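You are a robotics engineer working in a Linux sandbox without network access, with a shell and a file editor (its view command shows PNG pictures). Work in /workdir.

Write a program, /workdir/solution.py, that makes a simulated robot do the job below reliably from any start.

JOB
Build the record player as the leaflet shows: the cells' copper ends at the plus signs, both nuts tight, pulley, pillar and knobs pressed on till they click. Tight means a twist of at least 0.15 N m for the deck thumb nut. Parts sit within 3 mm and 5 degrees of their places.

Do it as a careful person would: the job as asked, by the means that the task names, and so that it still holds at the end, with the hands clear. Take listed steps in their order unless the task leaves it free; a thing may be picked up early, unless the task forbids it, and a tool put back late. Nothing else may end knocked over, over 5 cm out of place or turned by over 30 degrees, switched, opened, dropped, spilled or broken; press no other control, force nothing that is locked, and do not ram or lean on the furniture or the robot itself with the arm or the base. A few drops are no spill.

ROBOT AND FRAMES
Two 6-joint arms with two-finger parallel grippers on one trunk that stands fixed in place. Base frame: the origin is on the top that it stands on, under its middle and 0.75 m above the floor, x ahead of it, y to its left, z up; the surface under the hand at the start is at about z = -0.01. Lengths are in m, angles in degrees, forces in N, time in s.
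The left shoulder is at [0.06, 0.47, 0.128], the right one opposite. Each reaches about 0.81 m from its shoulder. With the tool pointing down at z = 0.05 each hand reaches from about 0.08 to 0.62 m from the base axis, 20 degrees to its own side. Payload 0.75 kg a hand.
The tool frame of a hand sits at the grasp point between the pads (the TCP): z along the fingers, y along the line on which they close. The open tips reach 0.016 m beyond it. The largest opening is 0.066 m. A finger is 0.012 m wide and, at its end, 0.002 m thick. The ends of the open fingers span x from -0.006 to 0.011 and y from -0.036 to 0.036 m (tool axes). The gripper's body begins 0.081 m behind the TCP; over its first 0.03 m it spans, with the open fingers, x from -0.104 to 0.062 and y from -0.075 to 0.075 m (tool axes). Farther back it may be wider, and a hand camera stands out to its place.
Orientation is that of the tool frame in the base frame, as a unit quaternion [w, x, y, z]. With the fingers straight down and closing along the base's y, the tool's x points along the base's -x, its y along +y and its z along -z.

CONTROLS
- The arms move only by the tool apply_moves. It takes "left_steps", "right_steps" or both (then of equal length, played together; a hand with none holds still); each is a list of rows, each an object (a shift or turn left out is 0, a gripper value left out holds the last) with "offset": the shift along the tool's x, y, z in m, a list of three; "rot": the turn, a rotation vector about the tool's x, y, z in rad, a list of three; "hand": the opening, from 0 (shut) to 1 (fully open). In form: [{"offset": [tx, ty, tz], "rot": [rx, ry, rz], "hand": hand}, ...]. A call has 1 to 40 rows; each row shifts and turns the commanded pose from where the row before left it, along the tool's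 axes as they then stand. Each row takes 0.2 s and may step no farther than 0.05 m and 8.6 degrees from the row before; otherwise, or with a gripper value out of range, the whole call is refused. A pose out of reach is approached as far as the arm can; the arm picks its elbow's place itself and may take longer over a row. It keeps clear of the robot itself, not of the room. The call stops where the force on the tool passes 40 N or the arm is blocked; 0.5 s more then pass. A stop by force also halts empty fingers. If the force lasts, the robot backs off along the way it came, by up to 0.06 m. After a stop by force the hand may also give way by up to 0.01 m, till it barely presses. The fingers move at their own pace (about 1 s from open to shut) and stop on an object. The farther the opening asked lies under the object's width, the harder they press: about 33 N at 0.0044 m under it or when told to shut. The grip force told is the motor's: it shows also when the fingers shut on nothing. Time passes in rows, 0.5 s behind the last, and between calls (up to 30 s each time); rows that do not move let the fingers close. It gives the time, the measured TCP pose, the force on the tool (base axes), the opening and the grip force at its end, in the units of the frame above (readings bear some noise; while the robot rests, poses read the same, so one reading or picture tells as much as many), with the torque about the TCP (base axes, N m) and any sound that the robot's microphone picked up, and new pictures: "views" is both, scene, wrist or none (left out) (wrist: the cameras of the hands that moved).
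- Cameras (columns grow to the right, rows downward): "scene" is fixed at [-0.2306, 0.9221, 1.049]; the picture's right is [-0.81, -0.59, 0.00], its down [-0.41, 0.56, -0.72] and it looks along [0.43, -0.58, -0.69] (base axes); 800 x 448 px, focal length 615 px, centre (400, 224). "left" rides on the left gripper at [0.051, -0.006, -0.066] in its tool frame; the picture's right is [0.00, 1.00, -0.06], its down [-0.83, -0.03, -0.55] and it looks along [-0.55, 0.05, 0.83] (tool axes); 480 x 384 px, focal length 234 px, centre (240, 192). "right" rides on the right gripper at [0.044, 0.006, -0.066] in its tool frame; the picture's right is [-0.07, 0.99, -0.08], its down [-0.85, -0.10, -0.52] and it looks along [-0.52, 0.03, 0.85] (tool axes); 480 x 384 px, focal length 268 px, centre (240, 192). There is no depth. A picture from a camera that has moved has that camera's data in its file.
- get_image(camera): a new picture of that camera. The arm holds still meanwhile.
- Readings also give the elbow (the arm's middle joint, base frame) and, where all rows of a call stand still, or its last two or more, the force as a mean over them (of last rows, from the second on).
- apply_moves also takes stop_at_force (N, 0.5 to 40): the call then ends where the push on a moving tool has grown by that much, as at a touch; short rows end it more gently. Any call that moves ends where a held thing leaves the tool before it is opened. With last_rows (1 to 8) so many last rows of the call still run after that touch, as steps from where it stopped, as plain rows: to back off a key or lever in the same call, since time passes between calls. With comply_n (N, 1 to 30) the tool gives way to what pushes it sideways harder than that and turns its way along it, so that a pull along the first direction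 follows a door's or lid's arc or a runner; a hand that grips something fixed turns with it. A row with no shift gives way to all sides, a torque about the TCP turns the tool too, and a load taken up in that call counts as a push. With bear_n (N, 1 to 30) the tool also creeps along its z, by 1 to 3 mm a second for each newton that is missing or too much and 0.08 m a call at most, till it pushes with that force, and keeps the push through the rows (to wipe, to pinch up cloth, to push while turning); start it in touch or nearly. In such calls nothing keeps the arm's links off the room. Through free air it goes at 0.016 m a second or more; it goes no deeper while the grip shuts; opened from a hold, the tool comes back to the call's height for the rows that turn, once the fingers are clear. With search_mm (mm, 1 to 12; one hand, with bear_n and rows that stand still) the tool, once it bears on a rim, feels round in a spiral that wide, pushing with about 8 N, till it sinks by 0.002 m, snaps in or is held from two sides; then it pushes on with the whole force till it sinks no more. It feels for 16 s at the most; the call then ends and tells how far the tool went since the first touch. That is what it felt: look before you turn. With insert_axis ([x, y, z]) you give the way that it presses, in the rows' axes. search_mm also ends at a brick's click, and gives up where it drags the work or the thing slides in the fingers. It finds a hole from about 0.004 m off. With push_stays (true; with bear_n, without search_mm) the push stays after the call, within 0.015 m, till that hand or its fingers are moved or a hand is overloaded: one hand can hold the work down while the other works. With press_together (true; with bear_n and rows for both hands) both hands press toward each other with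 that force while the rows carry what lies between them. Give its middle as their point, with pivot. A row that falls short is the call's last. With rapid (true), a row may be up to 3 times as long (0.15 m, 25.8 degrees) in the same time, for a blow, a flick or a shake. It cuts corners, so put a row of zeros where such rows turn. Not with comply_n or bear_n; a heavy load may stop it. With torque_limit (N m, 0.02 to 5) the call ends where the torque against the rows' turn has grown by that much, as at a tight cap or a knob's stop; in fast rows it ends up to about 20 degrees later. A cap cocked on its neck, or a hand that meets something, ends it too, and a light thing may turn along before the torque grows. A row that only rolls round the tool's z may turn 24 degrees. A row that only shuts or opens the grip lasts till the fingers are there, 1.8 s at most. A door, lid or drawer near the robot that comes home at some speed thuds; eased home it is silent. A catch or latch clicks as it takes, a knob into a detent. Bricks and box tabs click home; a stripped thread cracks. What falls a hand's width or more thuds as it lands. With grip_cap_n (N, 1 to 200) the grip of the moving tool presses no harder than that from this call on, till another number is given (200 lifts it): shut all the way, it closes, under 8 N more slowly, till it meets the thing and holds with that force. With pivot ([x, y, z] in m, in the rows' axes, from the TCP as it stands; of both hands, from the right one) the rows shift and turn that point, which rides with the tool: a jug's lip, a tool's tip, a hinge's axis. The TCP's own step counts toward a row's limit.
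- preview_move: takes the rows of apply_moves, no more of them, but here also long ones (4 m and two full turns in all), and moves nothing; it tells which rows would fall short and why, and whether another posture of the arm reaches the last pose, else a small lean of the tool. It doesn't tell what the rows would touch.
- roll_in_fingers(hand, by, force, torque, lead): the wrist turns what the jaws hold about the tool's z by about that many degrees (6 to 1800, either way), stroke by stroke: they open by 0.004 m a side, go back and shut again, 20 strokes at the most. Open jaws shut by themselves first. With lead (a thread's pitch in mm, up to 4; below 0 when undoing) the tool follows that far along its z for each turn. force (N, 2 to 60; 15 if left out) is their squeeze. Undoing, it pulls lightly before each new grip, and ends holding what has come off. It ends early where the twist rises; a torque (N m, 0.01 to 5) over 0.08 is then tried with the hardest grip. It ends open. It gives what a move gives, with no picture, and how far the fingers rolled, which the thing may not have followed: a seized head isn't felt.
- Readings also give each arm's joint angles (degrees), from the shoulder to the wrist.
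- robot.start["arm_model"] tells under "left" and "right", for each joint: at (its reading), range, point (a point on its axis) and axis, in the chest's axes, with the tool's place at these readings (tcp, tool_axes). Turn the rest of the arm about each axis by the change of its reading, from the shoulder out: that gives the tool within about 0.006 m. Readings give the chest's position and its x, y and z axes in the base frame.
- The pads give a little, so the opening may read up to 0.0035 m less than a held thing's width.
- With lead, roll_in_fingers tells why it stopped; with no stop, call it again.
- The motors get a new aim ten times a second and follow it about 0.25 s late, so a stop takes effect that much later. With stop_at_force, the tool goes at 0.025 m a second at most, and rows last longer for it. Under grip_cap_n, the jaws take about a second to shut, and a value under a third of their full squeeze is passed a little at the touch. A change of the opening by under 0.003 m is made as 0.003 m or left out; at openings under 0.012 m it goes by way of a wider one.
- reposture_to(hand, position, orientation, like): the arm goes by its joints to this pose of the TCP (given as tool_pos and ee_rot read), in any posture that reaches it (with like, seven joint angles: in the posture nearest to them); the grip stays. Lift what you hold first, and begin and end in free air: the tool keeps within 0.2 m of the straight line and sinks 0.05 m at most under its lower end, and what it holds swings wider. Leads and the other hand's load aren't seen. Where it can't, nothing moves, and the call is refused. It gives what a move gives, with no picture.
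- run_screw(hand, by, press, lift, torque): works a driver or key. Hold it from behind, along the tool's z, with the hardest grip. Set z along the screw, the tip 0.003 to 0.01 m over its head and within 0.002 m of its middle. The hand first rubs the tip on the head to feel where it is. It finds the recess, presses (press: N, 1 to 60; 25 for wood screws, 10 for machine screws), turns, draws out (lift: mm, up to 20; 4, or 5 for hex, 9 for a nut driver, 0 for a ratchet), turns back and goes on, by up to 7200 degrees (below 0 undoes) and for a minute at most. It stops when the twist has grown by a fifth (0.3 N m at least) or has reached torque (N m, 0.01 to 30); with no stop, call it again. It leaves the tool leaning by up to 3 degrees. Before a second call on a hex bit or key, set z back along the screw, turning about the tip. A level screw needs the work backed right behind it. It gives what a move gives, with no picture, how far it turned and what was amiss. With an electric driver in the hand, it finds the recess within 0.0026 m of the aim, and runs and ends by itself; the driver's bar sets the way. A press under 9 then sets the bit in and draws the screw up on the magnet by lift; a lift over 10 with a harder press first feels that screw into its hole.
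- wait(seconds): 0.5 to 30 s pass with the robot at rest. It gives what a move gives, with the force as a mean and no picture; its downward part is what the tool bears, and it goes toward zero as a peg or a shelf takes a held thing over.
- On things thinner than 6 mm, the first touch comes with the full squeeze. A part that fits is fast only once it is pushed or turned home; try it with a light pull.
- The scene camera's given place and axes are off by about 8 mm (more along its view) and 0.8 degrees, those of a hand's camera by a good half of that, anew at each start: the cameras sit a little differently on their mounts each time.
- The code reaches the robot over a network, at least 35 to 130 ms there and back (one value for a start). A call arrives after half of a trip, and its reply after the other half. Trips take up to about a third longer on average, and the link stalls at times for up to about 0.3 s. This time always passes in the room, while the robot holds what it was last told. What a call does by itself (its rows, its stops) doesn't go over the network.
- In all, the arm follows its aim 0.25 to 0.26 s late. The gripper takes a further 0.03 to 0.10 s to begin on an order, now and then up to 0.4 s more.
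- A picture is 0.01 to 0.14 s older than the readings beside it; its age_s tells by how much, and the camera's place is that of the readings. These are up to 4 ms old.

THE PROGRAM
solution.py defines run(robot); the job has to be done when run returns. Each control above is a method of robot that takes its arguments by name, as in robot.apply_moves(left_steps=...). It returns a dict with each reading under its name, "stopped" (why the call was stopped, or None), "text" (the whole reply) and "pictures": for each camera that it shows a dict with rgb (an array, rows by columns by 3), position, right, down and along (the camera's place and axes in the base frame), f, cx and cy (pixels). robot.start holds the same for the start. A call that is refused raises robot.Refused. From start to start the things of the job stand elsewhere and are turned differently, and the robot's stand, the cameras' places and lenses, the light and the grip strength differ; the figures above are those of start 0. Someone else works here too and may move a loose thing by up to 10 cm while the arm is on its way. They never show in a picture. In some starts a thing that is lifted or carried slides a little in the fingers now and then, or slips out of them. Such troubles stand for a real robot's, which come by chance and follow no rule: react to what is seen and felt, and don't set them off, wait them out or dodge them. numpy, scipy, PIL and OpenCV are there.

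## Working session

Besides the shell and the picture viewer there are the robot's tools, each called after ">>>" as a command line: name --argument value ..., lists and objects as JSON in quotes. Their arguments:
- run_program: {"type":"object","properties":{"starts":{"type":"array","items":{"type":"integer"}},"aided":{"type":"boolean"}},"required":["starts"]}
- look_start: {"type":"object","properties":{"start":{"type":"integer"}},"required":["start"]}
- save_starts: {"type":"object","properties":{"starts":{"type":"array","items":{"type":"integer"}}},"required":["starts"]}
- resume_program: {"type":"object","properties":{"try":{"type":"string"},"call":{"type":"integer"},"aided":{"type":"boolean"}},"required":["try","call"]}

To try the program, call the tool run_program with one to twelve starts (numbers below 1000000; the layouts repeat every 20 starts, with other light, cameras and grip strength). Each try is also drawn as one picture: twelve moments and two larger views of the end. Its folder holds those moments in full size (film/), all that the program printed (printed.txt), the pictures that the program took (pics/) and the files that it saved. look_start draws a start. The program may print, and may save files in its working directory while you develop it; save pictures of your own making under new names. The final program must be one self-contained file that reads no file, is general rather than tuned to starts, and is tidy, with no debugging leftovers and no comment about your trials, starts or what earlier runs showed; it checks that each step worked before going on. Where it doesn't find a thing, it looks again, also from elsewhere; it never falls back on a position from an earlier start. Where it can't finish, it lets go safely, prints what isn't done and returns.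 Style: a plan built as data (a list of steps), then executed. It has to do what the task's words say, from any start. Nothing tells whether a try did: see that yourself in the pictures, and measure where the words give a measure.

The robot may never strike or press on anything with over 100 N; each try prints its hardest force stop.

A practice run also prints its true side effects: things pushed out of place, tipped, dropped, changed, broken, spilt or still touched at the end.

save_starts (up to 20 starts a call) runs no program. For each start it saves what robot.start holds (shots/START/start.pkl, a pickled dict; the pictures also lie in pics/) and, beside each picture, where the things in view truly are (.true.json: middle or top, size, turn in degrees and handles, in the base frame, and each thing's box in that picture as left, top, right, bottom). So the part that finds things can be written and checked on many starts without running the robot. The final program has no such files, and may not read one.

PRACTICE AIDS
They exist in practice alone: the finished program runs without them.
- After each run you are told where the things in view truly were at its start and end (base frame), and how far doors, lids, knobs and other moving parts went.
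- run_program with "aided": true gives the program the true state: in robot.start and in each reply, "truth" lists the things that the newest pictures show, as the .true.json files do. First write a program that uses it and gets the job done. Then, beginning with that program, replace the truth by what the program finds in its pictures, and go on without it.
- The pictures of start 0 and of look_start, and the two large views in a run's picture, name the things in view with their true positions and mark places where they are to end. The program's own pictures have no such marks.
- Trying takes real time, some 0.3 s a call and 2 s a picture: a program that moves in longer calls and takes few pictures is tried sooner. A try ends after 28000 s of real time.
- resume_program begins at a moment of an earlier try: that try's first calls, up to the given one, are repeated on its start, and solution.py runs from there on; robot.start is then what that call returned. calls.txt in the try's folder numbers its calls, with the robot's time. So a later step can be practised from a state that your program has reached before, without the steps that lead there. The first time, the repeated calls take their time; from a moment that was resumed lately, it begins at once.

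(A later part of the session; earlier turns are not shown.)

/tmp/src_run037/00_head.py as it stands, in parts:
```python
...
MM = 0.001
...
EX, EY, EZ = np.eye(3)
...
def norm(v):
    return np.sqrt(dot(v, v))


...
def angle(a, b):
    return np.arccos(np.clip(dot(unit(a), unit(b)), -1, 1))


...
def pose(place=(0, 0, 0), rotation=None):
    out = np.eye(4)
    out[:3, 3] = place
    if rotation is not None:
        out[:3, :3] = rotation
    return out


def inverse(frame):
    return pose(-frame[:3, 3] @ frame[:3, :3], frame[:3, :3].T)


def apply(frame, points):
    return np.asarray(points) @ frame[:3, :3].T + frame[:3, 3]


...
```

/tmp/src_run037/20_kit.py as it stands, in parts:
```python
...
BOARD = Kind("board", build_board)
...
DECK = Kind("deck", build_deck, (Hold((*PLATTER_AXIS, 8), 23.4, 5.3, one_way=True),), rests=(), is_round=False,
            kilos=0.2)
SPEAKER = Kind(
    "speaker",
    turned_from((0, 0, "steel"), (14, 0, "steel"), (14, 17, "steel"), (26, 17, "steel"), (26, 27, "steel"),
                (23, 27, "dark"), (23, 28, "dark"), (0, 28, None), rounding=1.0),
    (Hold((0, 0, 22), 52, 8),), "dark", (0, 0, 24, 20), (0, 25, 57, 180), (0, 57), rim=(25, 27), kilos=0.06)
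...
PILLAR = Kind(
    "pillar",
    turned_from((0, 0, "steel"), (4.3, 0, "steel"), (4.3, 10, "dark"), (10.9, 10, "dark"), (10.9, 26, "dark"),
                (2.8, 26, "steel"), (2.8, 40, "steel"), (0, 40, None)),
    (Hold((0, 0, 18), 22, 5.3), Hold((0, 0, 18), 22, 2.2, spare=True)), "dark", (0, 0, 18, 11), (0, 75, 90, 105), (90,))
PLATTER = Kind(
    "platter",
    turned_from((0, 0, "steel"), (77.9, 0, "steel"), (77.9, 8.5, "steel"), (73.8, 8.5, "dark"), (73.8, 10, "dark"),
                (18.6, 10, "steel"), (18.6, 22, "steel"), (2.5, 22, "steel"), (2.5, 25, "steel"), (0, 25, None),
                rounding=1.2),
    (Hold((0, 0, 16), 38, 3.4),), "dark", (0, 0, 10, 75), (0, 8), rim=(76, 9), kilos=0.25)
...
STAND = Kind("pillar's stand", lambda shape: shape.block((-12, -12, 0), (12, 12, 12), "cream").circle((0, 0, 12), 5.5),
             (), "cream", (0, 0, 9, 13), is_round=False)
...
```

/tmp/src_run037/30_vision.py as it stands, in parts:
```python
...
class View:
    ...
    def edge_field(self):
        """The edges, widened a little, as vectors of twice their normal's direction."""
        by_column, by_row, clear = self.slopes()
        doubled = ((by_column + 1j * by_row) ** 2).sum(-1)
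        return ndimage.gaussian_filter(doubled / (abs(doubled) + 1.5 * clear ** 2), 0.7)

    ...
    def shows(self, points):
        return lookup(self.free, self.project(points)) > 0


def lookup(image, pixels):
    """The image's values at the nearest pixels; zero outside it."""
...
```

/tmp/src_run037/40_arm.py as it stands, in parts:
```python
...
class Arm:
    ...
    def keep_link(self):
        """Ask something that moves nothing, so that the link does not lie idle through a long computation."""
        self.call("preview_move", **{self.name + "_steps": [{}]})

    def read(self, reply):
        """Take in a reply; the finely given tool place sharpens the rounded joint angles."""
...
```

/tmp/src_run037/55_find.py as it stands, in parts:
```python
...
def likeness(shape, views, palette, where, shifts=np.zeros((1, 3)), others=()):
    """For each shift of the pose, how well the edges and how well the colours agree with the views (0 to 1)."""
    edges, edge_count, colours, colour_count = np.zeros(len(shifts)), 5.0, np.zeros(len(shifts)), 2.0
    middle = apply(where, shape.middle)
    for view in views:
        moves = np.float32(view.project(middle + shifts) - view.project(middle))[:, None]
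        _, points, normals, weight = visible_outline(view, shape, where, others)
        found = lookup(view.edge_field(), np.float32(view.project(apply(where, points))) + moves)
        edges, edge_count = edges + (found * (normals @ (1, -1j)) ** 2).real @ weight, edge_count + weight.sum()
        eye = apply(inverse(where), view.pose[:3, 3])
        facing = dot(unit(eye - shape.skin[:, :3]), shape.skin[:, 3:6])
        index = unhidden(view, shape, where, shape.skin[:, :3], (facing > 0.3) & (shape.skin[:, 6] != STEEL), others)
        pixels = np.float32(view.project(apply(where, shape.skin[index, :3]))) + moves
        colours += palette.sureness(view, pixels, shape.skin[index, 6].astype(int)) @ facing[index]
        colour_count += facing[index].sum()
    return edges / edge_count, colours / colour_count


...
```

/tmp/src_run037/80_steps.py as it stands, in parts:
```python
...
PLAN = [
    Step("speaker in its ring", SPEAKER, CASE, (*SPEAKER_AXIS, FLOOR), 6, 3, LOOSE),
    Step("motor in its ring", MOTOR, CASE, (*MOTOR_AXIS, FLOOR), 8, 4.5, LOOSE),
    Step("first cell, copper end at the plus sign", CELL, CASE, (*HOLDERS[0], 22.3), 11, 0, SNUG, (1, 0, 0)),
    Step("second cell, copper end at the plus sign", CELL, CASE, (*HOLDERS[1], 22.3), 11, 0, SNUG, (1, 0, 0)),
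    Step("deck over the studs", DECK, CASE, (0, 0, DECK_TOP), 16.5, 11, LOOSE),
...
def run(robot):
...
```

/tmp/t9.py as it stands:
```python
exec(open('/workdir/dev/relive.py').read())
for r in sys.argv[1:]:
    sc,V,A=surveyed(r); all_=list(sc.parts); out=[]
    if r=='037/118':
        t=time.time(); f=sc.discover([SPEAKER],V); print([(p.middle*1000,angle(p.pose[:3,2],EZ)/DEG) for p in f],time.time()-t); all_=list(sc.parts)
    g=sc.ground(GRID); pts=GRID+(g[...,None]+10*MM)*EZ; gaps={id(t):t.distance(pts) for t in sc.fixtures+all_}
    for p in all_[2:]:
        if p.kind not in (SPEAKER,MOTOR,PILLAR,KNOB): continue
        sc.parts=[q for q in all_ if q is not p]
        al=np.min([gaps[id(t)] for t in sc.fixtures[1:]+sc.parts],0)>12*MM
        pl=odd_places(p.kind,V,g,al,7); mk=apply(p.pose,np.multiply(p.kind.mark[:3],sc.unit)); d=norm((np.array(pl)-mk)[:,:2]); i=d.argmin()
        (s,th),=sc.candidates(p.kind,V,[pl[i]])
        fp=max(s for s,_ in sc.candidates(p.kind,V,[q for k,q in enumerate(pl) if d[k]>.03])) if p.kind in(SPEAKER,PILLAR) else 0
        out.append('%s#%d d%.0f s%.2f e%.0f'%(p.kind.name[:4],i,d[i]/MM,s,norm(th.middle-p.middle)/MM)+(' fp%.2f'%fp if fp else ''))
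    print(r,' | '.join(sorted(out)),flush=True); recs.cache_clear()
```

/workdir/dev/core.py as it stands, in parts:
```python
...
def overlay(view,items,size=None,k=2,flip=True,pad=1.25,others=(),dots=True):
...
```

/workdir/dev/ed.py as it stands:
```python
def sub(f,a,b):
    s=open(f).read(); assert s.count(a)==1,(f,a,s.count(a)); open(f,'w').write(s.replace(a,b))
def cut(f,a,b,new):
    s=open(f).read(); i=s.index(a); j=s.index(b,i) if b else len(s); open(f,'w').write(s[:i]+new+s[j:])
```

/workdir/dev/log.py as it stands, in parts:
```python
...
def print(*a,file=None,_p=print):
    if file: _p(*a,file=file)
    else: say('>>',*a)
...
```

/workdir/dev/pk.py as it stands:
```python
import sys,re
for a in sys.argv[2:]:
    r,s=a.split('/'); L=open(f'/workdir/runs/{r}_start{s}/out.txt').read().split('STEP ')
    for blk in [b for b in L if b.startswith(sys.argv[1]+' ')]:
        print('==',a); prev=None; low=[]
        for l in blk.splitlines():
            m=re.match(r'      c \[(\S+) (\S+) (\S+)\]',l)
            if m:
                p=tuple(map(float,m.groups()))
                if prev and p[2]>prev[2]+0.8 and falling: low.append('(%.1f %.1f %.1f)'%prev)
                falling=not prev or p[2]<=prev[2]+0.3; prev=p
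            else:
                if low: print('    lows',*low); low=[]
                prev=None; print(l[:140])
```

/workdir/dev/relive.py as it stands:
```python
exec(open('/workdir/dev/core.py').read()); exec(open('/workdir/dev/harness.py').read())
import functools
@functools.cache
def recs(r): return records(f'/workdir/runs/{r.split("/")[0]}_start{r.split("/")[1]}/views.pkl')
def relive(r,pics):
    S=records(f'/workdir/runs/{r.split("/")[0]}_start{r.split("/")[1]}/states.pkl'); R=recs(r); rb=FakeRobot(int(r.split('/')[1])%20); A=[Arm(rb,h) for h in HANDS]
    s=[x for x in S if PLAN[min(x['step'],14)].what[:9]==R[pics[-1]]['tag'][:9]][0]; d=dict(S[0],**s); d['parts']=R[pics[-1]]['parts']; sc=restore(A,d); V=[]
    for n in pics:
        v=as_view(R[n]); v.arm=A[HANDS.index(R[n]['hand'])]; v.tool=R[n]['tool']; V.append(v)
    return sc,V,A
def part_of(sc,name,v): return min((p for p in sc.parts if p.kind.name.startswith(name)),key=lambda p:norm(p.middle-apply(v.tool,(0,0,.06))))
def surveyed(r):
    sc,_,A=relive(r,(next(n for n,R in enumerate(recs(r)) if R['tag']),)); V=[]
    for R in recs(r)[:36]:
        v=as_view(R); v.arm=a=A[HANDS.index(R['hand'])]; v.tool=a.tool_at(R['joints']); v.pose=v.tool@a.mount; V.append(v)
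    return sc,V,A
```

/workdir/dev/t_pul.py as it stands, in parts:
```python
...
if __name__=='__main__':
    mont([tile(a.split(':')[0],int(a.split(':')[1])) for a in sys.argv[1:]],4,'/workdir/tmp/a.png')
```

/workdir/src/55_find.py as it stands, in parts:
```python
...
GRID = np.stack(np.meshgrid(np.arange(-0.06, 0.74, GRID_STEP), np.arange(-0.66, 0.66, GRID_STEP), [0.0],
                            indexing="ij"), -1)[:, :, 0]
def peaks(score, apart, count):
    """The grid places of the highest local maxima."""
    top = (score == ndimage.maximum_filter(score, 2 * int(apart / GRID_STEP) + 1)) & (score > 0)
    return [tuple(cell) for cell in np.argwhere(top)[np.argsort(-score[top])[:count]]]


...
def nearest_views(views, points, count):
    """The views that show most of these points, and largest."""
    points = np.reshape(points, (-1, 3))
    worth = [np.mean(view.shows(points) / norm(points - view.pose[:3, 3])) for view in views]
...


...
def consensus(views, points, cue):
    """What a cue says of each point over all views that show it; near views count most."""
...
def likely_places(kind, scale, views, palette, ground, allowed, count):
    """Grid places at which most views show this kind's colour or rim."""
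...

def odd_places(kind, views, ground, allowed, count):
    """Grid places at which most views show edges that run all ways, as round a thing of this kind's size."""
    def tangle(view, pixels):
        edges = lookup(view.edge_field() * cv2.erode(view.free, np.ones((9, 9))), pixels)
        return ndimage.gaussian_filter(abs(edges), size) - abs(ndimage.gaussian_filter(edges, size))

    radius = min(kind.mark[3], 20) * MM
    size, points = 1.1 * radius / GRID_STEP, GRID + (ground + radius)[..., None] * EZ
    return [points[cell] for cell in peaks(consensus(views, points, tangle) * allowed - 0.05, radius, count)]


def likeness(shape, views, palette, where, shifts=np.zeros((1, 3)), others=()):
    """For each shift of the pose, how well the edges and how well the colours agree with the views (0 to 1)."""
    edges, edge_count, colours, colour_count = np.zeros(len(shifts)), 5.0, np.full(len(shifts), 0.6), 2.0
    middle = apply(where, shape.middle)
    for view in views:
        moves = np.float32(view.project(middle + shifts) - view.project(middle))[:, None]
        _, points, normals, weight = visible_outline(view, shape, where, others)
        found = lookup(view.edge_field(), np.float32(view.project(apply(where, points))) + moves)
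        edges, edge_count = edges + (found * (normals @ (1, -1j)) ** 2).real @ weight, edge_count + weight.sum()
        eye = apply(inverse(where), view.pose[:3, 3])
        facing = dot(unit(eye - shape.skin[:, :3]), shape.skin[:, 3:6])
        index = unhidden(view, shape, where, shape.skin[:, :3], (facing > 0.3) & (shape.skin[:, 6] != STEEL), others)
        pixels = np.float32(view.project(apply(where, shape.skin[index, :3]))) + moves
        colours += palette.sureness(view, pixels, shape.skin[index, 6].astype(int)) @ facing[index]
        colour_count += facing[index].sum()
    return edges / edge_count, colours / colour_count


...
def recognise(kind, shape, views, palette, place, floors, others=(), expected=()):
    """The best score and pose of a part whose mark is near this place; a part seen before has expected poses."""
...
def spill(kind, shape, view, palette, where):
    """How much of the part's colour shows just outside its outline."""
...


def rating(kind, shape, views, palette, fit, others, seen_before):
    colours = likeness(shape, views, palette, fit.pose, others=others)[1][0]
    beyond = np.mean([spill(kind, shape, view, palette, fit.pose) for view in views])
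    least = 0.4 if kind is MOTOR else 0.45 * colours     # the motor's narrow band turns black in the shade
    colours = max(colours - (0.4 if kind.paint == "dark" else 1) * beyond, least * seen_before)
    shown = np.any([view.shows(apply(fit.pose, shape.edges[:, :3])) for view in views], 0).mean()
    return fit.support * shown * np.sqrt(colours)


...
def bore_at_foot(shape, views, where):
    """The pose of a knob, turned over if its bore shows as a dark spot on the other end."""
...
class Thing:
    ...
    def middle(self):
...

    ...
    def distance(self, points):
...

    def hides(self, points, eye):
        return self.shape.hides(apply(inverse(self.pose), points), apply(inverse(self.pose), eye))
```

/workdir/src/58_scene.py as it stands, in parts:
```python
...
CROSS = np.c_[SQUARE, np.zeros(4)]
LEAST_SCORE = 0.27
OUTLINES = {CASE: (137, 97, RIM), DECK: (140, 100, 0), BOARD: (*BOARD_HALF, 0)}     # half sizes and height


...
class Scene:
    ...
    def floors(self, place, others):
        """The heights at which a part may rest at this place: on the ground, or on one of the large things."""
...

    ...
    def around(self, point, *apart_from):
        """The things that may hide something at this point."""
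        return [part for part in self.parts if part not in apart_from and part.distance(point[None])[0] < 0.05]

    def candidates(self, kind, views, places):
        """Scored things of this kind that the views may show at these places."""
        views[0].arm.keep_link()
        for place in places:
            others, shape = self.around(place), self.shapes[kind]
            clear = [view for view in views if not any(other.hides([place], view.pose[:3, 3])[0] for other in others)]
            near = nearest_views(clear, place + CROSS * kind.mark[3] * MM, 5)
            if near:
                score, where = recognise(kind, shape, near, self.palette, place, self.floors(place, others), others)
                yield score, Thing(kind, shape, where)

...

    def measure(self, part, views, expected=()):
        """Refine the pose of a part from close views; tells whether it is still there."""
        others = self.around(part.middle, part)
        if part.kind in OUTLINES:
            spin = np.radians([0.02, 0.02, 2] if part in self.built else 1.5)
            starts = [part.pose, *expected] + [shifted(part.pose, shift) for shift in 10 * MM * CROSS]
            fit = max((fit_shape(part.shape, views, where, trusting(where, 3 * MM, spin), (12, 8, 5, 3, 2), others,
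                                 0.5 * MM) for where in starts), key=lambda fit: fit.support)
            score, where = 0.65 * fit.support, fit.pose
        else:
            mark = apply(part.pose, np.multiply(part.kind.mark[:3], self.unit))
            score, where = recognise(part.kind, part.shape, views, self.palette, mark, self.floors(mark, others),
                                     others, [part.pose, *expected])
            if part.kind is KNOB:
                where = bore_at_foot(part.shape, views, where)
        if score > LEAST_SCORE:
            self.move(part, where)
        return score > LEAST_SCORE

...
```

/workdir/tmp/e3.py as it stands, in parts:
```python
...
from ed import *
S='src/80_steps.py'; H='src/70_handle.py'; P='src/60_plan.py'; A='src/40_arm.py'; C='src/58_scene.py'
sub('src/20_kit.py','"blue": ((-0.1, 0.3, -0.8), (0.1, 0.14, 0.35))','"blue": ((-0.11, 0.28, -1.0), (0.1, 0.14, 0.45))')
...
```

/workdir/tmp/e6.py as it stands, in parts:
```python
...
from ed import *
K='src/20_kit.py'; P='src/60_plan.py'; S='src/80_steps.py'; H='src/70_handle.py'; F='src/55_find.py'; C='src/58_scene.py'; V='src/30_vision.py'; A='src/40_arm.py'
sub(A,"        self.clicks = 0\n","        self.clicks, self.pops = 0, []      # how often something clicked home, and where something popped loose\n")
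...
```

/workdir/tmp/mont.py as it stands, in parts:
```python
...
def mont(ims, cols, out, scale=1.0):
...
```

```bash
cd /workdir && cat > /tmp/e.py <<'EOF'
exec(open('dev/ed.py').read())
f='src/55_find.py'
cut(f,'def odd_places(','def likeness(','''def odd_places(views, ground, allowed, count):
    """Grid places at which most views show edges that run all ways, as round a small thing of any colour."""
    def tangle(view, pixels):
        edges = lookup(view.edge_field() * cv2.erode(view.free, np.ones((9, 9))), pixels)
        return ndimage.gaussian_filter(abs(edges), 5) - abs(ndimage.gaussian_filter(edges, 5))

    points = GRID + (ground + 13 * MM)[..., None] * EZ
    return [points[cell] for cell in peaks(consensus(views, points, tangle) * allowed - 0.05, 0.02, count)]


''')
f='src/58_scene.py'
cut(f,'    def candidates(','    def measure(','''    def candidate(self, kind, views, place):
        """The score of the best match for a part of this kind at about this place, and the part."""
        others, best = self.around(place), (0.0, None)
        clear = [view for view in views if not any(other.hides([place], view.pose[:3, 3])[0] for other in others)]
        near = nearest_views(clear, place + CROSS * kind.mark[3] * MM, 5)
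        for _ in range(2 * bool(near)):
            score, where = recognise(kind, self.shapes[kind], near, self.palette, place, self.floors(place, others),
                                     others)
            best = max(best, (score, Thing(kind, self.shapes[kind], where)), key=lambda option: option[0])
            before, place = place, apply(where, np.multiply(kind.mark[:3], self.unit))
            if score < 0.3 * LEAST_SCORE or norm((place - before)[:2]) < 0.4 * kind.mark[3] * MM:
                break
        return best

    def adopt(self, missing, views, places):
        """Add the best candidates at each kind's places to the parts, and strike them off the missing kinds."""
        options = []
        for kind in dict.fromkeys(missing):
            views[0].arm.keep_link()
            options += [self.candidate(kind, views, place) for place in places(kind)]
        for score, thing in sorted(options, key=lambda option: -option[0]):
            if score > LEAST_SCORE and thing.kind in missing and not any(map(thing.overlaps, self.parts)):
                missing.remove(thing.kind)
                self.parts.append(thing)

    def discover(self, wanted, views, near=(0, 0, 0), within=np.inf):
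        """Look for parts of the wanted kinds, by their colour and then wherever something lies; returns those found."""
        def vacant(margin, apart_from):
            gaps = [thing.distance(GRID + (ground[..., None] + 10 * MM) * EZ)
                    for thing in self.fixtures + self.parts if thing.kind is not apart_from]
            return (np.min(gaps, 0) > margin) & (norm((GRID - near)[..., :2]) < within)

        def by_colour(kind):
            count = 3 + 2 * sum(other.paint == kind.paint for other in wanted)
            return likely_places(kind, self.unit / MM, views, self.palette, ground, vacant(0, PLATTER), count)

        ground, missing, known = self.ground(GRID), list(wanted), len(self.parts)
        self.adopt(missing, views, by_colour)
        self.adopt(missing, views, lambda kind: odd_places(views, ground, vacant(14 * MM, BOARD), 7 + len(missing)))
        return self.parts[known:]

''')
sub('src/55_find.py','''    def hides(self, points, eye):
        return self.shape.hides(apply(inverse(self.pose), points), apply(inverse(self.pose), eye))''','''    def hides(self, points, eye):
        return self.shape.hides(apply(inverse(self.pose), points), apply(inverse(self.pose), eye))

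    def overlaps(self, other):
        sunk = np.mean(other.distance(apply(self.pose, self.shape.skin[:, :3])) < -1.5 * MM)
        return {self.kind, other.kind} != {PILLAR, STAND} and (sunk > 0.08 or other.distance(self.middle[None])[0] < 0)''')
f='/tmp/t9.py'
sub(f,'odd_places(p.kind,V,g,al,7)','odd_places(V,g,al,8)'); sub(f,'>12*MM','>14*MM')
sub(f,'(s,th),=sc.candidates(p.kind,V,[pl[i]])','s,th=sc.candidate(p.kind,V,pl[i])')
sub(f,'fp=max(s for s,_ in sc.candidates(p.kind,V,[q for k,q in enumerate(pl) if d[k]>.03]))','fp=max([0]+[s for s,t in (sc.candidate(p.kind,V,q) for k,q in enumerate(pl) if d[k]>.04) if t and not any(map(t.overlaps,sc.parts))])')
EOF
python3 /tmp/e.py; awk 'length>120' src/*.py
(timeout 560 python3 /tmp/t9.py 037/118 037/116 037/111 037/112 036/98 037/110 037/113 > /tmp/o1 &  timeout 560 python3 /tmp/t9.py 037/119 037/115 035/84 035/89 033/78 037/114 035/81 > /tmp/o2; wait); cat /tmp/o1 /tmp/o2
```

```text
[(array([ 294.8 , -455.86,   15.09]), np.float64(57.5956738402497))] 13.851240158081055
037/118 knob#6 d1 s0.50 e0 | knob#6 d4 s0.49 e0 | moto#0 d1 s0.61 e0 | pill#0 d0 s0.42 e0 fp0.24 | spea#0 d15 s0.33 e0 fp0.14
037/116 knob#0 d8 s0.60 e0 | knob#2 d6 s0.41 e0 | moto#0 d1 s0.63 e1 | pill#1 d6 s0.38 e0 fp0.13 | spea#1 d16 s0.66 e0 fp0.14
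037/111 knob#2 d1 s0.66 e0 | knob#2 d7 s0.60 e1 | moto#0 d1 s0.55 e0 | pill#0 d8 s0.42 e0 fp0.17 | spea#2 d12 s0.57 e0 fp0.20
037/112 knob#1 d14 s0.64 e0 | knob#1 d8 s0.63 e0 | moto#0 d3 s0.53 e0 | pill#0 d4 s0.46 e0 fp0.12 | spea#2 d12 s0.55 e0 fp0.08
036/98 knob#6 d2 s0.52 e0 | knob#6 d4 s0.64 e0 | moto#0 d7 s0.63 e0 | pill#2 d6 s0.40 e0 fp0.24 | spea#0 d16 s0.36 e0 fp0.13
037/110 knob#1 d6 s0.66 e0 | knob#5 d4 s0.70 e0 | moto#0 d7 s0.65 e0 | pill#1 d7 s0.51 e0 fp0.24 | spea#3 d12 s0.62 e0 fp0.12
037/113 knob#0 d11 s0.61 e0 | knob#1 d101 s0.12 e103 | moto#0 d5 s0.63 e0 | pill#0 d6 s0.43 e0 fp0.14 | spea#0 d30 s0.56 e0 fp0.16
037/119 knob#1 d4 s0.64 e0 | knob#1 d5 s0.65 e1 | moto#1 d9 s0.66 e0 | pill#4 d10 s0.38 e1 fp0.16 | spea#4 d11 s0.70 e0 fp0.13
037/115 knob#0 d10 s0.51 e1 | knob#2 d173 s0.49 e193 | moto#0 d3 s0.55 e0 | pill#4 d15 s0.37 e0 fp0.10 | spea#4 d16 s0.52 e0 fp0.18
035/84 knob#3 d3 s0.57 e0 | knob#6 d5 s0.49 e0 | moto#0 d6 s0.64 e0 | pill#1 d6 s0.55 e0 fp0.11 | spea#2 d24 s0.65 e0 fp0.14
035/89 knob#1 d2 s0.40 e0 | knob#5 d5 s0.44 e0 | moto#0 d4 s0.61 e0 | pill#1 d10 s0.47 e0 fp0.20 | spea#2 d32 s0.62 e0 fp0.11
033/78 knob#4 d2 s0.51 e0 | knob#7 d4 s0.55 e0 | moto#0 d6 s0.61 e1 | pill#2 d0 s0.39 e0 fp0.19 | spea#2 d16 s0.38 e0 fp0.10
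037/114 knob#5 d12 s0.49 e0 | knob#5 d3 s0.41 e0 | moto#0 d5 s0.56 e0 | pill#0 d2 s0.44 e0 fp0.24 | spea#5 d14 s0.47 e0 fp0.14
035/81 knob#2 d4 s0.63 e0 | knob#3 d155 s0.00 e157 | moto#0 d2 s0.63 e0 | pill#1 d3 s0.44 e0 fp0.13 | spea#2 d5 s0.60 e0 fp0.13
```

```bash
cd /workdir && cat > /tmp/t10.py <<'EOF'
exec(open('/workdir/dev/relive.py').read())
_r=rating; L=[]
def rating(kind, shape, views, palette, fit, others, seen_before):
    s=_r(kind, shape, views, palette, fit, others, seen_before)
    shown = np.any([view.shows(apply(fit.pose, shape.edges[:, :3])) for view in views], 0).mean()
    L.append((s,fit.support*shown,likeness(shape, views, palette, fit.pose, others=others)[1][0],Thing(kind,shape,fit.pose))); return s
for r in sys.argv[1:]:
    sc,V,A=surveyed(r); sc.parts=[p for p in sc.parts if p.kind is not SPEAKER]; L.clear(); known=list(sc.parts)
    LEAST_SCORE=.27; f=sc.discover([SPEAKER,SPEAKER],V); p=f[0]
    tr=max((l for l in L if norm(l[3].middle-p.middle)<.004),key=lambda l:l[0]); fp=max((l for l in L if norm(l[3].middle-p.middle)>.03 and not any(map(l[3].overlaps,known))),key=lambda l:l[1])
    wr=max([l for l in L if .004<norm(l[3].middle-p.middle)<.03 or norm(l[3].middle-p.middle)<.03 and angle(l[3].pose[:3,2],p.pose[:3,2])>.3]+[(0,0,0)],key=lambda l:l[1])
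    print(r,len(f),'true',np.array(tr[:3]),'fp',np.array(fp[:3]),(fp[3].middle*1000).round(),'near-wrong',np.array(wr[:3]),flush=True); recs.cache_clear()
EOF
(timeout 560 python3 /tmp/t10.py 037/118 037/116 037/111 037/112 036/98 037/110 037/113 029/58 > /tmp/o1 &  timeout 560 python3 /tmp/t10.py 037/119 037/115 035/84 035/89 033/78 037/114 035/81 > /tmp/o2; wait); cat /tmp/o1 /tmp/o2
```

```text
037/118 1 true [0.38 0.61 0.43] fp [0.21 0.36 0.51] [490. -57.  33.] near-wrong [0.12 0.32 0.19]
037/116 1 true [0.64 0.82 0.64] fp [0.   0.34 0.02] [552. 147.  18.] near-wrong [0.19 0.39 0.3 ]
037/111 1 true [0.57 0.7  0.74] fp [0.16 0.31 0.3 ] [516. 175.  17.] near-wrong [0.48 0.59 0.71]
037/112 1 true [0.54 0.72 0.68] fp [0.   0.27 0.05] [ 565. -249.   13.] near-wrong [0.39 0.53 0.65]
036/98 1 true [0.42 0.63 0.49] fp [0.24 0.28 0.89] [ 53. 377.  13.] near-wrong [0.15 0.32 0.28]
037/110 1 true [0.62 0.73 0.73] fp [0.06 0.43 0.04] [ 548. -108.   15.] near-wrong [0.16 0.32 0.3 ]
037/113 1 true [0.57 0.72 0.66] fp [0.19 0.29 0.42] [484. 124.  31.] near-wrong [0.35 0.45 0.65]
029/58 1 true [0.48 0.65 0.57] fp [0.18 0.3  0.57] [493. -74.  34.] near-wrong [0.16 0.33 0.26]
037/119 1 true [0.7  0.87 0.7 ] fp [0.1  0.36 0.1 ] [578. 238.  12.] near-wrong [0.43 0.56 0.67]
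037/115 1 true [0.53 0.74 0.66] fp [0.21 0.4  0.3 ] [ 553. -142.   19.] near-wrong [0.37 0.52 0.66]
035/84 1 true [0.65 0.86 0.68] fp [0.25 0.31 0.8 ] [143. 433.  15.] near-wrong [0.12 0.29 0.3 ]
035/89 1 true [0.61 0.84 0.57] fp [0.24 0.3  0.79] [142. 438.  18.] near-wrong [0.41 0.59 0.51]
033/78 1 true [0.44 0.63 0.53] fp [0.27 0.33 0.86] [ 42. 379.   8.] near-wrong [0.13 0.27 0.26]
037/114 1 true [0.48 0.67 0.63] fp [0.23 0.31 0.72] [138. 438.  13.] near-wrong [0.4  0.58 0.58]
035/81 1 true [0.6  0.8  0.73] fp [0.27 0.34 0.78] [143. 365.  10.] near-wrong [0.39 0.52 0.7 ]
```

```bash
cd /workdir && python3 dev/pk.py 1 037/114 | cut -c1-160; python3 dev/pk.py 8 037/116 037/117 | cut -c1-160;  python3 dev/lows.py 037 | grep pecks
```

```text
== 037/114
1 motor in its ring call 116 t 318.1 real 82
  measure motor  0.38 moved [0.1 -0.0 -0.3] tilt 0 pic 44
    follow [0.1 -0.3 0.3] 0.18 pic 45
  picked right lean 0 off [-0.6 -0.0 -1.1] w 28.3/29.7 33N
   TEXT stopped in row 7 (right hand): the held thing left the tool
>> motor in its ring: stopped in row 7 (right hand): the held thing left the tool; the commanded pose is now the measured one; looking again
  measure case  0.69 moved [-0.0 0.4 -0.2] tilt 0 pic 47
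  measure motor FAILED 0.11 moved [0.0 0.0 0.0] tilt 0 pic 49
  find_again motor True moved [-20.8 -16.7 -0.0] pic 53
  measure motor  0.50 moved [-0.8 -0.2 -1.3] tilt 0 pic 55
    follow [0.8 -0.3 1.0] 0.31 pic 56
  picked right lean 0 off [0.1 0.0 -0.6] w 28.3/29.7 33N
   TEXT stopped in row 5 (right hand): the held thing left the tool
>> motor in its ring: stopped in row 5 (right hand): the held thing left the tool; the commanded pose is now the measured one; looking again
  measure case  0.69 moved [0.3 0.5 0.0] tilt 0 pic 58
  find_again motor True moved [-7.0 -5.1 0.4] pic 62
  measure motor  0.51 moved [-0.2 0.1 -1.7] tilt 0 pic 64
    follow [0.2 -0.3 0.8] 0.22 pic 65
  picked right lean 0 off [0.3 0.0 -1.0] w 28.3/29.7 33N
    grip moved [0.1 0.2 -0.0] [0.3 0.5 0.0] pic 66
    sight case 0.69 [-0.3 -0.7 0.3]
   TEXT stopped in row 8 (right hand): the held thing left the tool
>> motor in its ring: stopped in row 8 (right hand): the held thing left the tool; the commanded pose is now the measured one; looking again
  measure case  0.66 moved [0.4 0.9 -0.1] tilt 0 pic 68
    sight case 0.63 [0.0 -0.6 -0.6]
  measure motor  0.41 moved [18.3 -7.7 4.4] tilt 37 pic 70
    follow [0.2 -1.0 -0.2] 0.47 pic 75
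  picked right lean 9 off [0.2 -0.0 -1.8] w 28.3/29.7 33N
  put down at [411.1 -354.0 -4.6] tilt 0
    grip moved [-0.2 0.1 0.3] [-0.0 0.8 0.0] pic 76
  measure motor  0.40 moved [0.9 -1.1 -1.4] tilt 0 pic 78
    follow [0.1 -0.1 0.4] 0.35 pic 79
  picked right lean 0 off [-0.3 -0.0 0.9] w 28.3/29.7 33N
    grip moved [0.1 0.2 -0.1] [0.3 0.6 0.0] pic 80
    sight case 0.62 [-0.2 -0.2 0.5]
    grip moved [0.0 0.0 -0.0] [-0.0 0.1 0.0] pic 81
    sight case 0.59 [-0.0 -0.3 -0.2]
  IN pecks 1 at [-0.4 -0.4 -5.7] lean 1
  bore 7.0  went 3.0 left 3.2 F 7
    sight case 0.64 [-0.0 0.0 0.3]
  measure motor  0.34 moved [-0.1 0.1 -0.2] tilt 0 pic 83
  rise -1.2
>> Done: motor in its ring
== 037/116
8 pulley pressed on call 943 t 1522.3 real 3055
  measure pulley  0.72 moved [-0.2 -0.5 0.8] tilt 0 pic 137
    follow [0.2 -0.3 0.1] 0.23 pic 138
  picked right lean 8 off [-1.0 0.0 -0.7] w 12.6/13.7 28N
    grip moved [-0.0 0.0 -0.1] [0.0 -0.0 -0.0] pic 139
    sight deck 0.77 [0.3 -0.8 0.7]
    grip moved [-0.0 0.0 -0.1] [-0.0 0.0 0.0] pic 140
    sight deck 0.80 [-0.1 0.1 0.3]
    lows (2.0 2.3 -0.7) (0.8 1.4 -0.9) (1.5 0.5 -0.9)
  IN pecks 4 at [-1.1 -0.8 -7.4] lean 8
  bore 30.0  went 6.8 left -1.4 F 17
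    sight deck 0.77 [0.0 -0.2 -0.3]
  measure pulley  0.74 moved [0.7 1.2 6.1] tilt 0 pic 142
  rise 1.0
    follow [-0.2 0.1 0.1] 0.18 pic 143
   TEXT heard: snap
  bore 37.0 click went 1.2 left 4.4 F 21
>> Done: pulley pressed on
== 037/117
8 pulley pressed on call 931 t 1418.9 real 2879
  measure pulley  0.73 moved [0.0 0.5 0.3] tilt 0 pic 143
    follow [0.1 -0.0 0.2] 0.18 pic 144
  picked right lean 14 off [0.6 0.0 -0.2] w 12.0/13.7 32N
    grip moved [0.7 -0.1 -0.1] [-0.2 -0.2 0.0] pic 145
    sight deck 0.60 [-0.4 0.1 0.6]
    grip moved [0.1 -0.0 -0.0] [-0.1 0.0 0.0] pic 146
    sight deck 0.69 [0.3 0.4 -0.7]
  IN pecks 1 at [0.2 0.7 -5.3] lean 14
  bore 30.0  went 9.5 left -1.9 F 16
    sight deck 0.73 [-0.1 0.1 0.1]
  measure pulley  0.75 moved [2.9 3.8 7.5] tilt 0 pic 148
  rise 1.4
    follow [0.0 -0.0 0.1] 0.13 pic 149
   TEXT heard: snap
  bore 37.0 click went 4.5 left 4.6 F 31
>> Done: pulley pressed on
0 pecks 111111111 
1 pecks 111111111 
2 pecks 111111111 
3 pecks 111111111 
4 pecks 111111111 
5 pecks 112121411 
6 pecks 111181112 
7 pecks 151211111 
8 pecks 111112412 
9 pecks 111111111 
10 pecks 111211111 
11 pecks 111111111 
12 pecks 111121121 
13 pecks 111111111 
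14 pecks 211122211 
```

```bash
cd /workdir && for k in speaker motor cell nut pillar pulley knob idler platter "tone arm" counterweight deck case; do echo "$k: $(grep -h "measure $k  " runs/03[3-7]*/out.txt | sed "s/.*measure $k  //" | cut -d' ' -f1 | sort -n | awk '{a[NR]=$1} END{for(i=1;i<=8;i++) printf a[i]" "; print "... median",a[int(NR/2)],"n",NR}')  FAILED: $(grep -h "measure $k FAILED" runs/03[3-7]*/out.txt | sed "s/.*FAILED //" | cut -d' ' -f1 | sort -rn | head -8 | tr '\n' ' ')"; done
```

```text
speaker: 0.37 0.40 0.45 0.48 0.51 0.52 0.52 0.52 ... median 0.64 n 104  FAILED: 0.09 0.08 0.06 0.00 
motor: 0.32 0.34 0.35 0.35 0.37 0.37 0.38 0.40 ... median 0.47 n 100  FAILED: 0.18 0.11 0.11 0.11 0.08 
cell: 0.51 0.53 0.55 0.55 0.57 0.57 0.57 0.58 ... median 0.70 n 287  FAILED: 0.24 0.12 0.06 
nut: 0.29 0.35 0.41 0.46 0.49 0.50 0.51 0.52 ... median 0.73 n 238  FAILED: 0.02 0.01 0.00 0.00 0.00 0.00 
pillar: 0.29 0.31 0.31 0.34 0.35 0.35 0.36 0.36 ... median 0.45 n 55  FAILED: 0.10 
pulley: 0.59 0.62 0.66 0.67 0.67 0.68 0.68 0.68 ... median 0.73 n 58  FAILED: 0.00 
knob: 0.27 0.28 0.28 0.29 0.29 0.30 0.30 0.31 ... median 0.52 n 121  FAILED: 0.26 0.01 0.00 
idler: 0.58 0.63 0.65 0.65 0.65 0.66 0.66 0.68 ... median 0.77 n 94  FAILED: 0.25 0.01 0.00 
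platter: 0.37 0.41 0.41 0.42 0.43 0.46 0.46 0.46 ... median 0.54 n 94  FAILED: 0.06 
tone arm: 0.35 0.36 0.38 0.39 0.41 0.42 0.42 0.42 ... median 0.53 n 152  FAILED: 0.17 0.07 0.00 0.00 0.00 
counterweight: 0.27 0.27 0.37 0.43 0.45 0.47 0.48 0.50 ... median 0.67 n 123  FAILED: 0.20 0.10 0.02 0.00 
deck: 0.48 0.48 0.48 0.49 0.49 0.49 0.52 0.54 ... median 0.73 n 269  FAILED: 0.42 0.41 0.41 0.17 0.09 0.08 0.08 0.08 
case: 0.62 0.62 0.62 0.62 0.63 0.63 0.63 0.63 ... median 0.66 n 27  FAILED: 
```

```bash
cd /workdir && cat > /tmp/t11.py <<'EOF'
exec(open('/workdir/dev/relive.py').read())
import re
_r=rating; L=[]
def rating(kind, shape, views, palette, fit, others, seen_before):
    s=_r(kind, shape, views, palette, fit, others, seen_before)
    shown = np.any([view.shows(apply(fit.pose, shape.edges[:, :3])) for view in views], 0).mean()
    L.append((s,fit.support,shown,likeness(shape, views, palette, fit.pose, others=others)[1][0],np.mean([spill(kind, shape, view, palette, fit.pose) for view in views]),fit.pose)); return s
T=[]
for f in sorted(glob.glob('/workdir/runs/03[3-7]*/out.txt')):
    r=f.split('/')[-2].replace('_start','/')
    for k,s,n in re.findall(r'measure (knob|pillar|nut|counterweight|idler|cell) (?:FAILED)? (\S+) moved .* pic (\d+)',open(f).read()):
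        if .19<float(s)<.325:
            n=int(n); sc,V,A=relive(r,(n-1,n)); p=part_of(sc,k,V[1]); L.clear(); sc.measure(p,V); b=max(L,key=lambda l:l[0]); print(r,n,k,s,np.array(b[:5]))
            T+=[cv2.putText(overlay(v,[(p.shape,b[5])],180,pad=1.8),f'{r}:{n}',(2,12),0,.4,(0,255,255)) for v in V]
    recs.cache_clear()
mont(T,8,'/workdir/tmp/a.png')
EOF
python3 /tmp/t11.py; grep -B3 -A3 "measure deck FAILED 0.4" runs/03[3-7]*/out.txt | grep -v "      c " | cut -c1-150
```

```text
033/71 175 counterweight 0.27 [0.3  0.39 1.   0.62 0.03]
033/71 215 counterweight 0.27 [0.29 0.43 1.   0.52 0.06]
033/71 234 counterweight 0.20 [0.23 0.35 1.   0.49 0.08]
033/75 128 knob 0.27 [0.28 0.53 1.   0.6  0.36]
033/76 137 knob 0.30 [0.3  0.56 1.   0.63 0.37]
033/79 124 pillar 0.31 [0.33 0.44 1.   0.75 0.5 ]
034/72 144 knob 0.30 [0.44 0.69 1.   0.48 0.08]
034/72 156 idler 0.25 [0.76 0.82 1.   0.88 0.01]
035/80 78 nut 0.29 [0.3  0.44 1.   0.44 0.  ]
035/82 120 pillar 0.29 [0.32 0.42 1.   0.83 0.63]
036/91 61 cell 0.24 [0.28 0.36 1.   0.62 0.  ]
036/92 148 knob 0.32 [0.34 0.65 1.   0.62 0.75]
036/94 139 knob 0.28 [0.29 0.38 1.   0.6  0.04]
036/95 146 knob 0.26 [0.27 0.53 1.   0.59 0.33]
036/95 152 knob 0.29 [0.31 0.52 1.   0.81 0.47]
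036/96 266 knob 0.29 [0.35 0.58 1.   0.46 0.1 ]
036/96 274 knob 0.32 [0.33 0.54 1.   0.47 0.1 ]
036/96 290 knob 0.31 [0.34 0.55 1.   0.49 0.1 ]
036/99 122 pillar 0.31 [0.37 0.49 1.   0.78 0.54]
036/99 142 knob 0.28 [0.3  0.51 1.   0.77 0.46]
runs/033_start63/out.txt-  measure counterweight  0.60 moved [0.6 -2.4 -2.2] tilt 89 pic 175
runs/033_start63/out.txt-  rise 1.2
runs/033_start63/out.txt-  truth counterweight [107.3 79.0 77.4] tilt 13 yaw 98.0 case [0.388, 0.032] -82.0
runs/033_start63/out.txt:  measure deck FAILED 0.41 moved [0.0 0.0 0.0] tilt 0 pic 177
runs/033_start63/out.txt-  find_again deck True moved [-0.3 0.5 -0.1] pic 181
runs/033_start63/out.txt:  measure deck FAILED 0.41 moved [0.0 0.0 0.0] tilt 0 pic 183
runs/033_start63/out.txt-  find_again deck True moved [0.0 0.1 0.1] pic 187
runs/033_start63/out.txt:  measure deck FAILED 0.42 moved [0.0 0.0 0.0] tilt 0 pic 189
runs/033_start63/out.txt-  find_again deck True moved [0.0 -0.0 0.0] pic 193
runs/033_start63/out.txt->> Gave up: the deck cannot be made out. Not done: counterweight on the tone arm; tone arm still in its rest
runs/033_start63/out.txt-END 1127 t 1844.3 cpu 209
```

View /workdir/tmp/a.png

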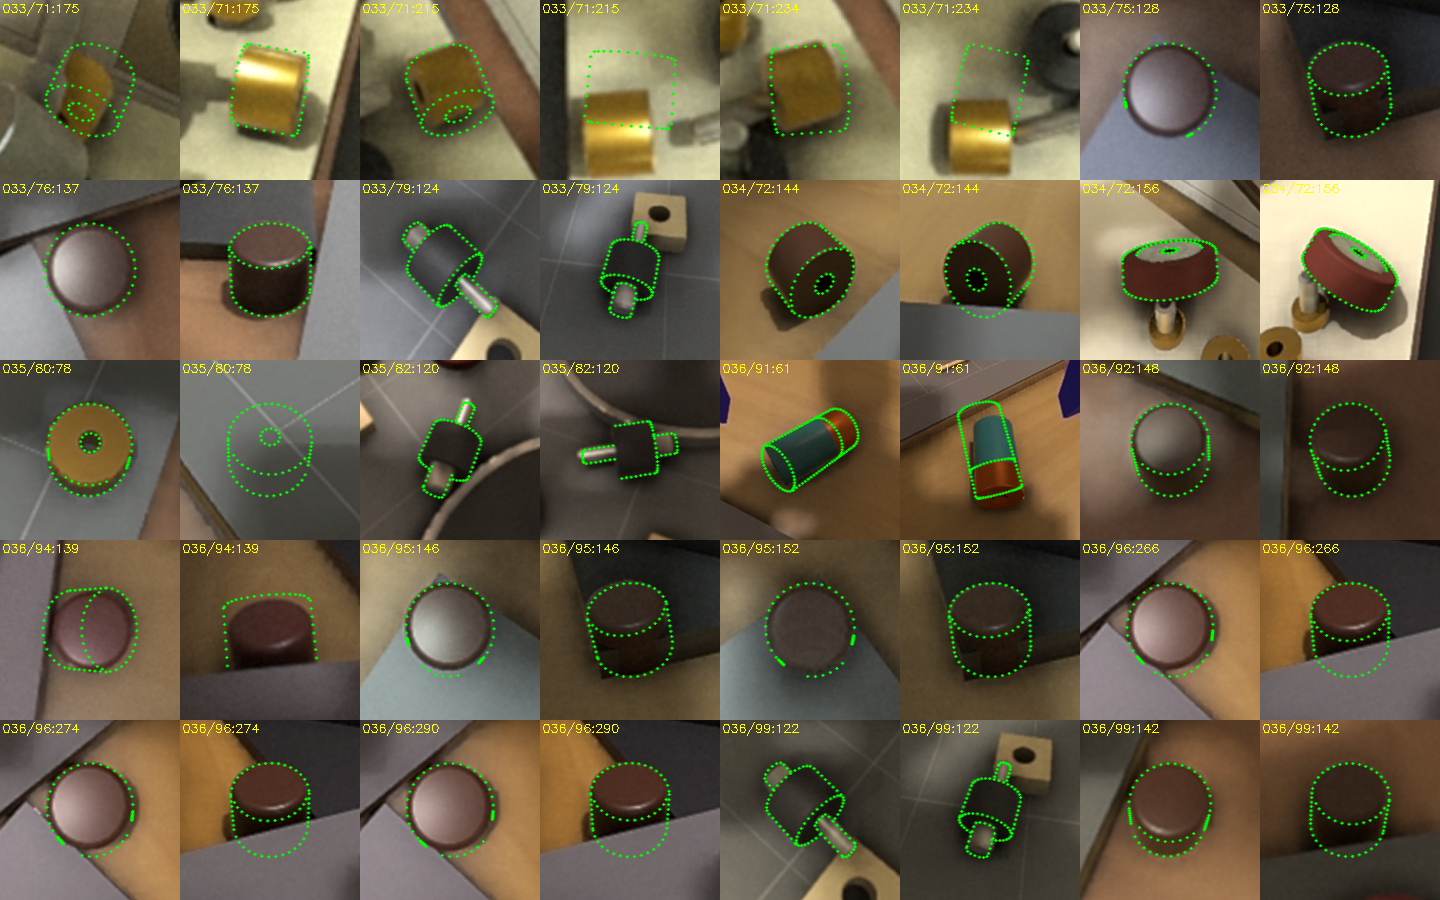

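```bash
cd /workdir && grep -n "around(" src/*.py && cat > /tmp/e.py <<'EOF'
exec(open('dev/ed.py').read())
f='src/55_find.py'
sub(f,'np.full(len(shifts), 0.6), 2.0','np.zeros(len(shifts)), 2.0')
sub(f,'''least * seen_before)
''','''least * seen_before)
    if kind is SPEAKER:     # its dark face may be turned away, and much else is as dark
        colours = np.clip(colours, 0.3, 0.55)
''')
f='src/58_scene.py'
sub(f,'''        return [part for part in self.parts if part not in apart_from and part.distance(point[None])[0] < 0.05]''',
'''        things = self.parts + [self.board] * bool(self.ground(point) == self.table)
        return [thing for thing in things if thing not in apart_from and thing.distance(point[None])[0] < 0.05]''')
sub(f,'''                where = bore_at_foot(part.shape, views, where)
''','''                where = bore_at_foot(part.shape, views, where)
            if norm(apply(where, part.shape.middle) - part.middle) < 3 * MM:
                score += STAYING_BONUS
''')
sub(f,'LEAST_SCORE = 0.27\n','LEAST_SCORE = 0.27\nSTAYING_BONUS = 0.07    # a weaker match will do where a part is known to have been\n')
EOF
python3 /tmp/e.py; awk 'length>120' src/*.py; python3 /tmp/t11.py | grep "knob\|pillar"; (timeout 400 python3 /tmp/t10.py 037/118 037/110 036/98 037/115 > /tmp/o1 &  timeout 400 python3 /tmp/t10.py 033/78 037/114 035/81 > /tmp/o2; wait); cat /tmp/o1 /tmp/o2
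```

```text
src/58_scene.py:116:    def around(self, point, *apart_from):
src/58_scene.py:122:        others, best = self.around(place), (0.0, None)
src/58_scene.py:163:        others = self.around(part.middle, part)
src/58_scene.py:183:        others = [other for other in self.around(arm.tool[:3, 3] - 0.03 * EZ) + self.built
src/70_handle.py:112:            return fit_shape(part.shape, views, start, trust, (7, 5, 3, 2), self.scene.around(part.middle, part))
033/75 128 knob 0.27 [0.28 0.53 1.   0.59 0.36]
033/76 137 knob 0.30 [0.3  0.56 1.   0.62 0.37]
033/79 124 pillar 0.31 [0.32 0.44 1.   0.74 0.5 ]
034/72 144 knob 0.30 [0.47 0.72 1.   0.48 0.06]
035/82 120 pillar 0.29 [0.32 0.42 1.   0.82 0.63]
036/92 148 knob 0.32 [0.34 0.65 1.   0.61 0.75]
036/94 139 knob 0.28 [0.48 0.6  1.   0.68 0.06]
036/95 146 knob 0.26 [0.27 0.53 1.   0.58 0.33]
036/95 152 knob 0.29 [0.31 0.52 1.   0.8  0.47]
036/96 266 knob 0.29 [0.42 0.67 1.   0.49 0.1 ]
036/96 274 knob 0.32 [0.42 0.65 1.   0.52 0.1 ]
036/96 290 knob 0.31 [0.45 0.69 1.   0.54 0.11]
036/99 122 pillar 0.31 [0.36 0.49 1.   0.77 0.54]
036/99 142 knob 0.28 [0.34 0.57 1.   0.77 0.46]
037/118 1 true [0.38 0.61 0.42] fp [0.21 0.38 0.  ] [ 577. -149.   11.] near-wrong [0.18 0.32 0.19]
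037/110 1 true [0.54 0.73 0.73] fp [0.24 0.33 0.65] [151. 431.  10.] near-wrong [0.18 0.32 0.  ]
036/98 1 true [0.41 0.63 0.47] fp [0.17 0.31 0.  ] [ 576. -150.   13.] near-wrong [0.17 0.32 0.28]
037/115 1 true [0.53 0.74 0.66] fp [0.22 0.39 0.  ] [ 542. -138.    7.] near-wrong [0.37 0.52 0.66]
033/78 1 true [0.44 0.63 0.52] fp [0.25 0.33 0.86] [ 42. 379.   8.] near-wrong [0.14 0.25 0.26]
037/114 1 true [0.48 0.67 0.63] fp [0.23 0.31 0.72] [138. 438.  13.] near-wrong [0.4  0.58 0.58]
035/81 1 true [0.59 0.8  0.73] fp [0.25 0.34 0.77] [143. 365.  10.] near-wrong [0.39 0.52 0.69]
```

```bash
cd /workdir && cat > /tmp/e.py <<'EOF'
exec(open('dev/ed.py').read())
f='src/58_scene.py'
sub(f,'            if norm(apply(where, part.shape.middle) - part.middle) < 3 * MM:','            if not expected and norm(apply(where, part.shape.middle) - part.middle) < 3 * MM:')
sub(f,'where a part is known to have been','where a loose part was seen before')
EOF
python3 /tmp/e.py; cat > dev/t_disc.py <<'EOF'
exec(open('/workdir/dev/relive.py').read())
for r in sys.argv[1:]:
    sc,V,A=surveyed(r); old=sc.parts[2:]; sc.parts=sc.parts[:2]; t=time.time()
    new=sc.discover([s.kind for s in PLAN if s.kind is not DECK]+[STAND],V)
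    diff=lambda a,b:[(p.kind.name,(p.middle*1000).round()) for p in a if not any(q.kind is p.kind and norm(q.middle-p.middle)<.003 for q in b)]
    print(r,len(new),'%.0fs'%(time.time()-t),'lost',diff(old,new),'gained',diff(new,old),flush=True); recs.cache_clear()
EOF
L=$(ls -d runs/03[5-7]_start* | sed 's/runs\///; s/_start/\//'); (timeout 570 python3 dev/t_disc.py $(echo "$L" | sed -n '1~2p') > /tmp/o1 & timeout 570 python3 dev/t_disc.py $(echo "$L" | sed -n '2~2p') > /tmp/o2; wait); cat /tmp/o1 /tmp/o2
```

```text
035/80 15 130s lost [] gained [("pillar's stand", array([ 316., -236.,    8.]))]
035/82 15 116s lost [] gained []
035/84 14 109s lost [] gained []
035/87 15 119s lost [] gained []
035/81 15 143s lost [] gained []
035/83 14 122s lost [] gained []
035/85 14 120s lost [] gained []
035/88 14 130s lost [] gained []
```

```bash
cd /workdir && ps aux --sort=-%cpu | head -4 | cut -c1-150; export OMP_NUM_THREADS=1 OPENBLAS_NUM_THREADS=1; cat > /tmp/t12.py <<'EOF'
exec(open('/workdir/dev/relive.py').read())
import cProfile,pstats
sc,V,A=surveyed('035/84'); sc.parts=sc.parts[:2]
cProfile.run('sc.discover([s.kind for s in PLAN if s.kind is not DECK]+[STAND],V)','/tmp/prof'); pstats.Stats('/tmp/prof').sort_stats('cumtime').print_stats(16)
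EOF
python3 /tmp/t12.py | tail -22 | cut -c1-140
```

```text
USER       PID %CPU %MEM    VSZ   RSS TTY      STAT START   TIME COMMAND
root         1  0.5  0.3  69432 15836 ?        S<Ll Jan04   7:29 /process_api --firecracker-init --addr 0.0.0.0:2024 --max-ws-buffer-size 32768 --bloc
root     23207  0.4  0.0      0     0 ?        I    05:46   0:43 [kdamond.0]
   Ordered by: cumulative time
   List reduced from 298 to 16 due to restriction <16>

   ncalls  tottime  percall  cumtime  percall filename:lineno(function)
        1    0.000    0.000  118.541  118.541 {built-in method builtins.exec}
        1    0.000    0.000  118.541  118.541 <string>:1(<module>)
        1    0.000    0.000  118.541  118.541 /workdir/src/58_scene.py:147(discover)
        2    0.001    0.000  118.525   59.262 /workdir/src/58_scene.py:136(adopt)
      102    0.011    0.000  108.447    1.063 /workdir/src/58_scene.py:122(candidate)
      129    0.454    0.004  107.956    0.837 /workdir/src/55_find.py:158(recognise)
    10499   17.873    0.002   81.894    0.008 /workdir/src/55_find.py:127(likeness)
    59222    1.063    0.000   46.816    0.001 /workdir/src/30_vision.py:71(visible_outline)
   100954    1.173    0.000   31.707    0.000 /workdir/src/30_vision.py:61(unhidden)
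      742    0.810    0.001   23.943    0.032 /workdir/src/30_vision.py:106(fit_shape)
   164360    9.212    0.000   22.247    0.000 /workdir/src/10_shape.py:160(hides)
    59222    5.356    0.000   20.291    0.000 /workdir/src/10_shape.py:133(outline)
   213296    9.052    0.000   16.249    0.000 /workdir/src/30_vision.py:48(lookup)
    63406    0.153    0.000   12.935    0.000 /workdir/src/55_find.py:239(hides)
   836850   12.421    0.000   12.421    0.000 {method 'reduce' of 'numpy.ufunc' objects}
       12    0.000    0.000    8.895    0.741 /workdir/src/58_scene.py:154(by_colour)
```

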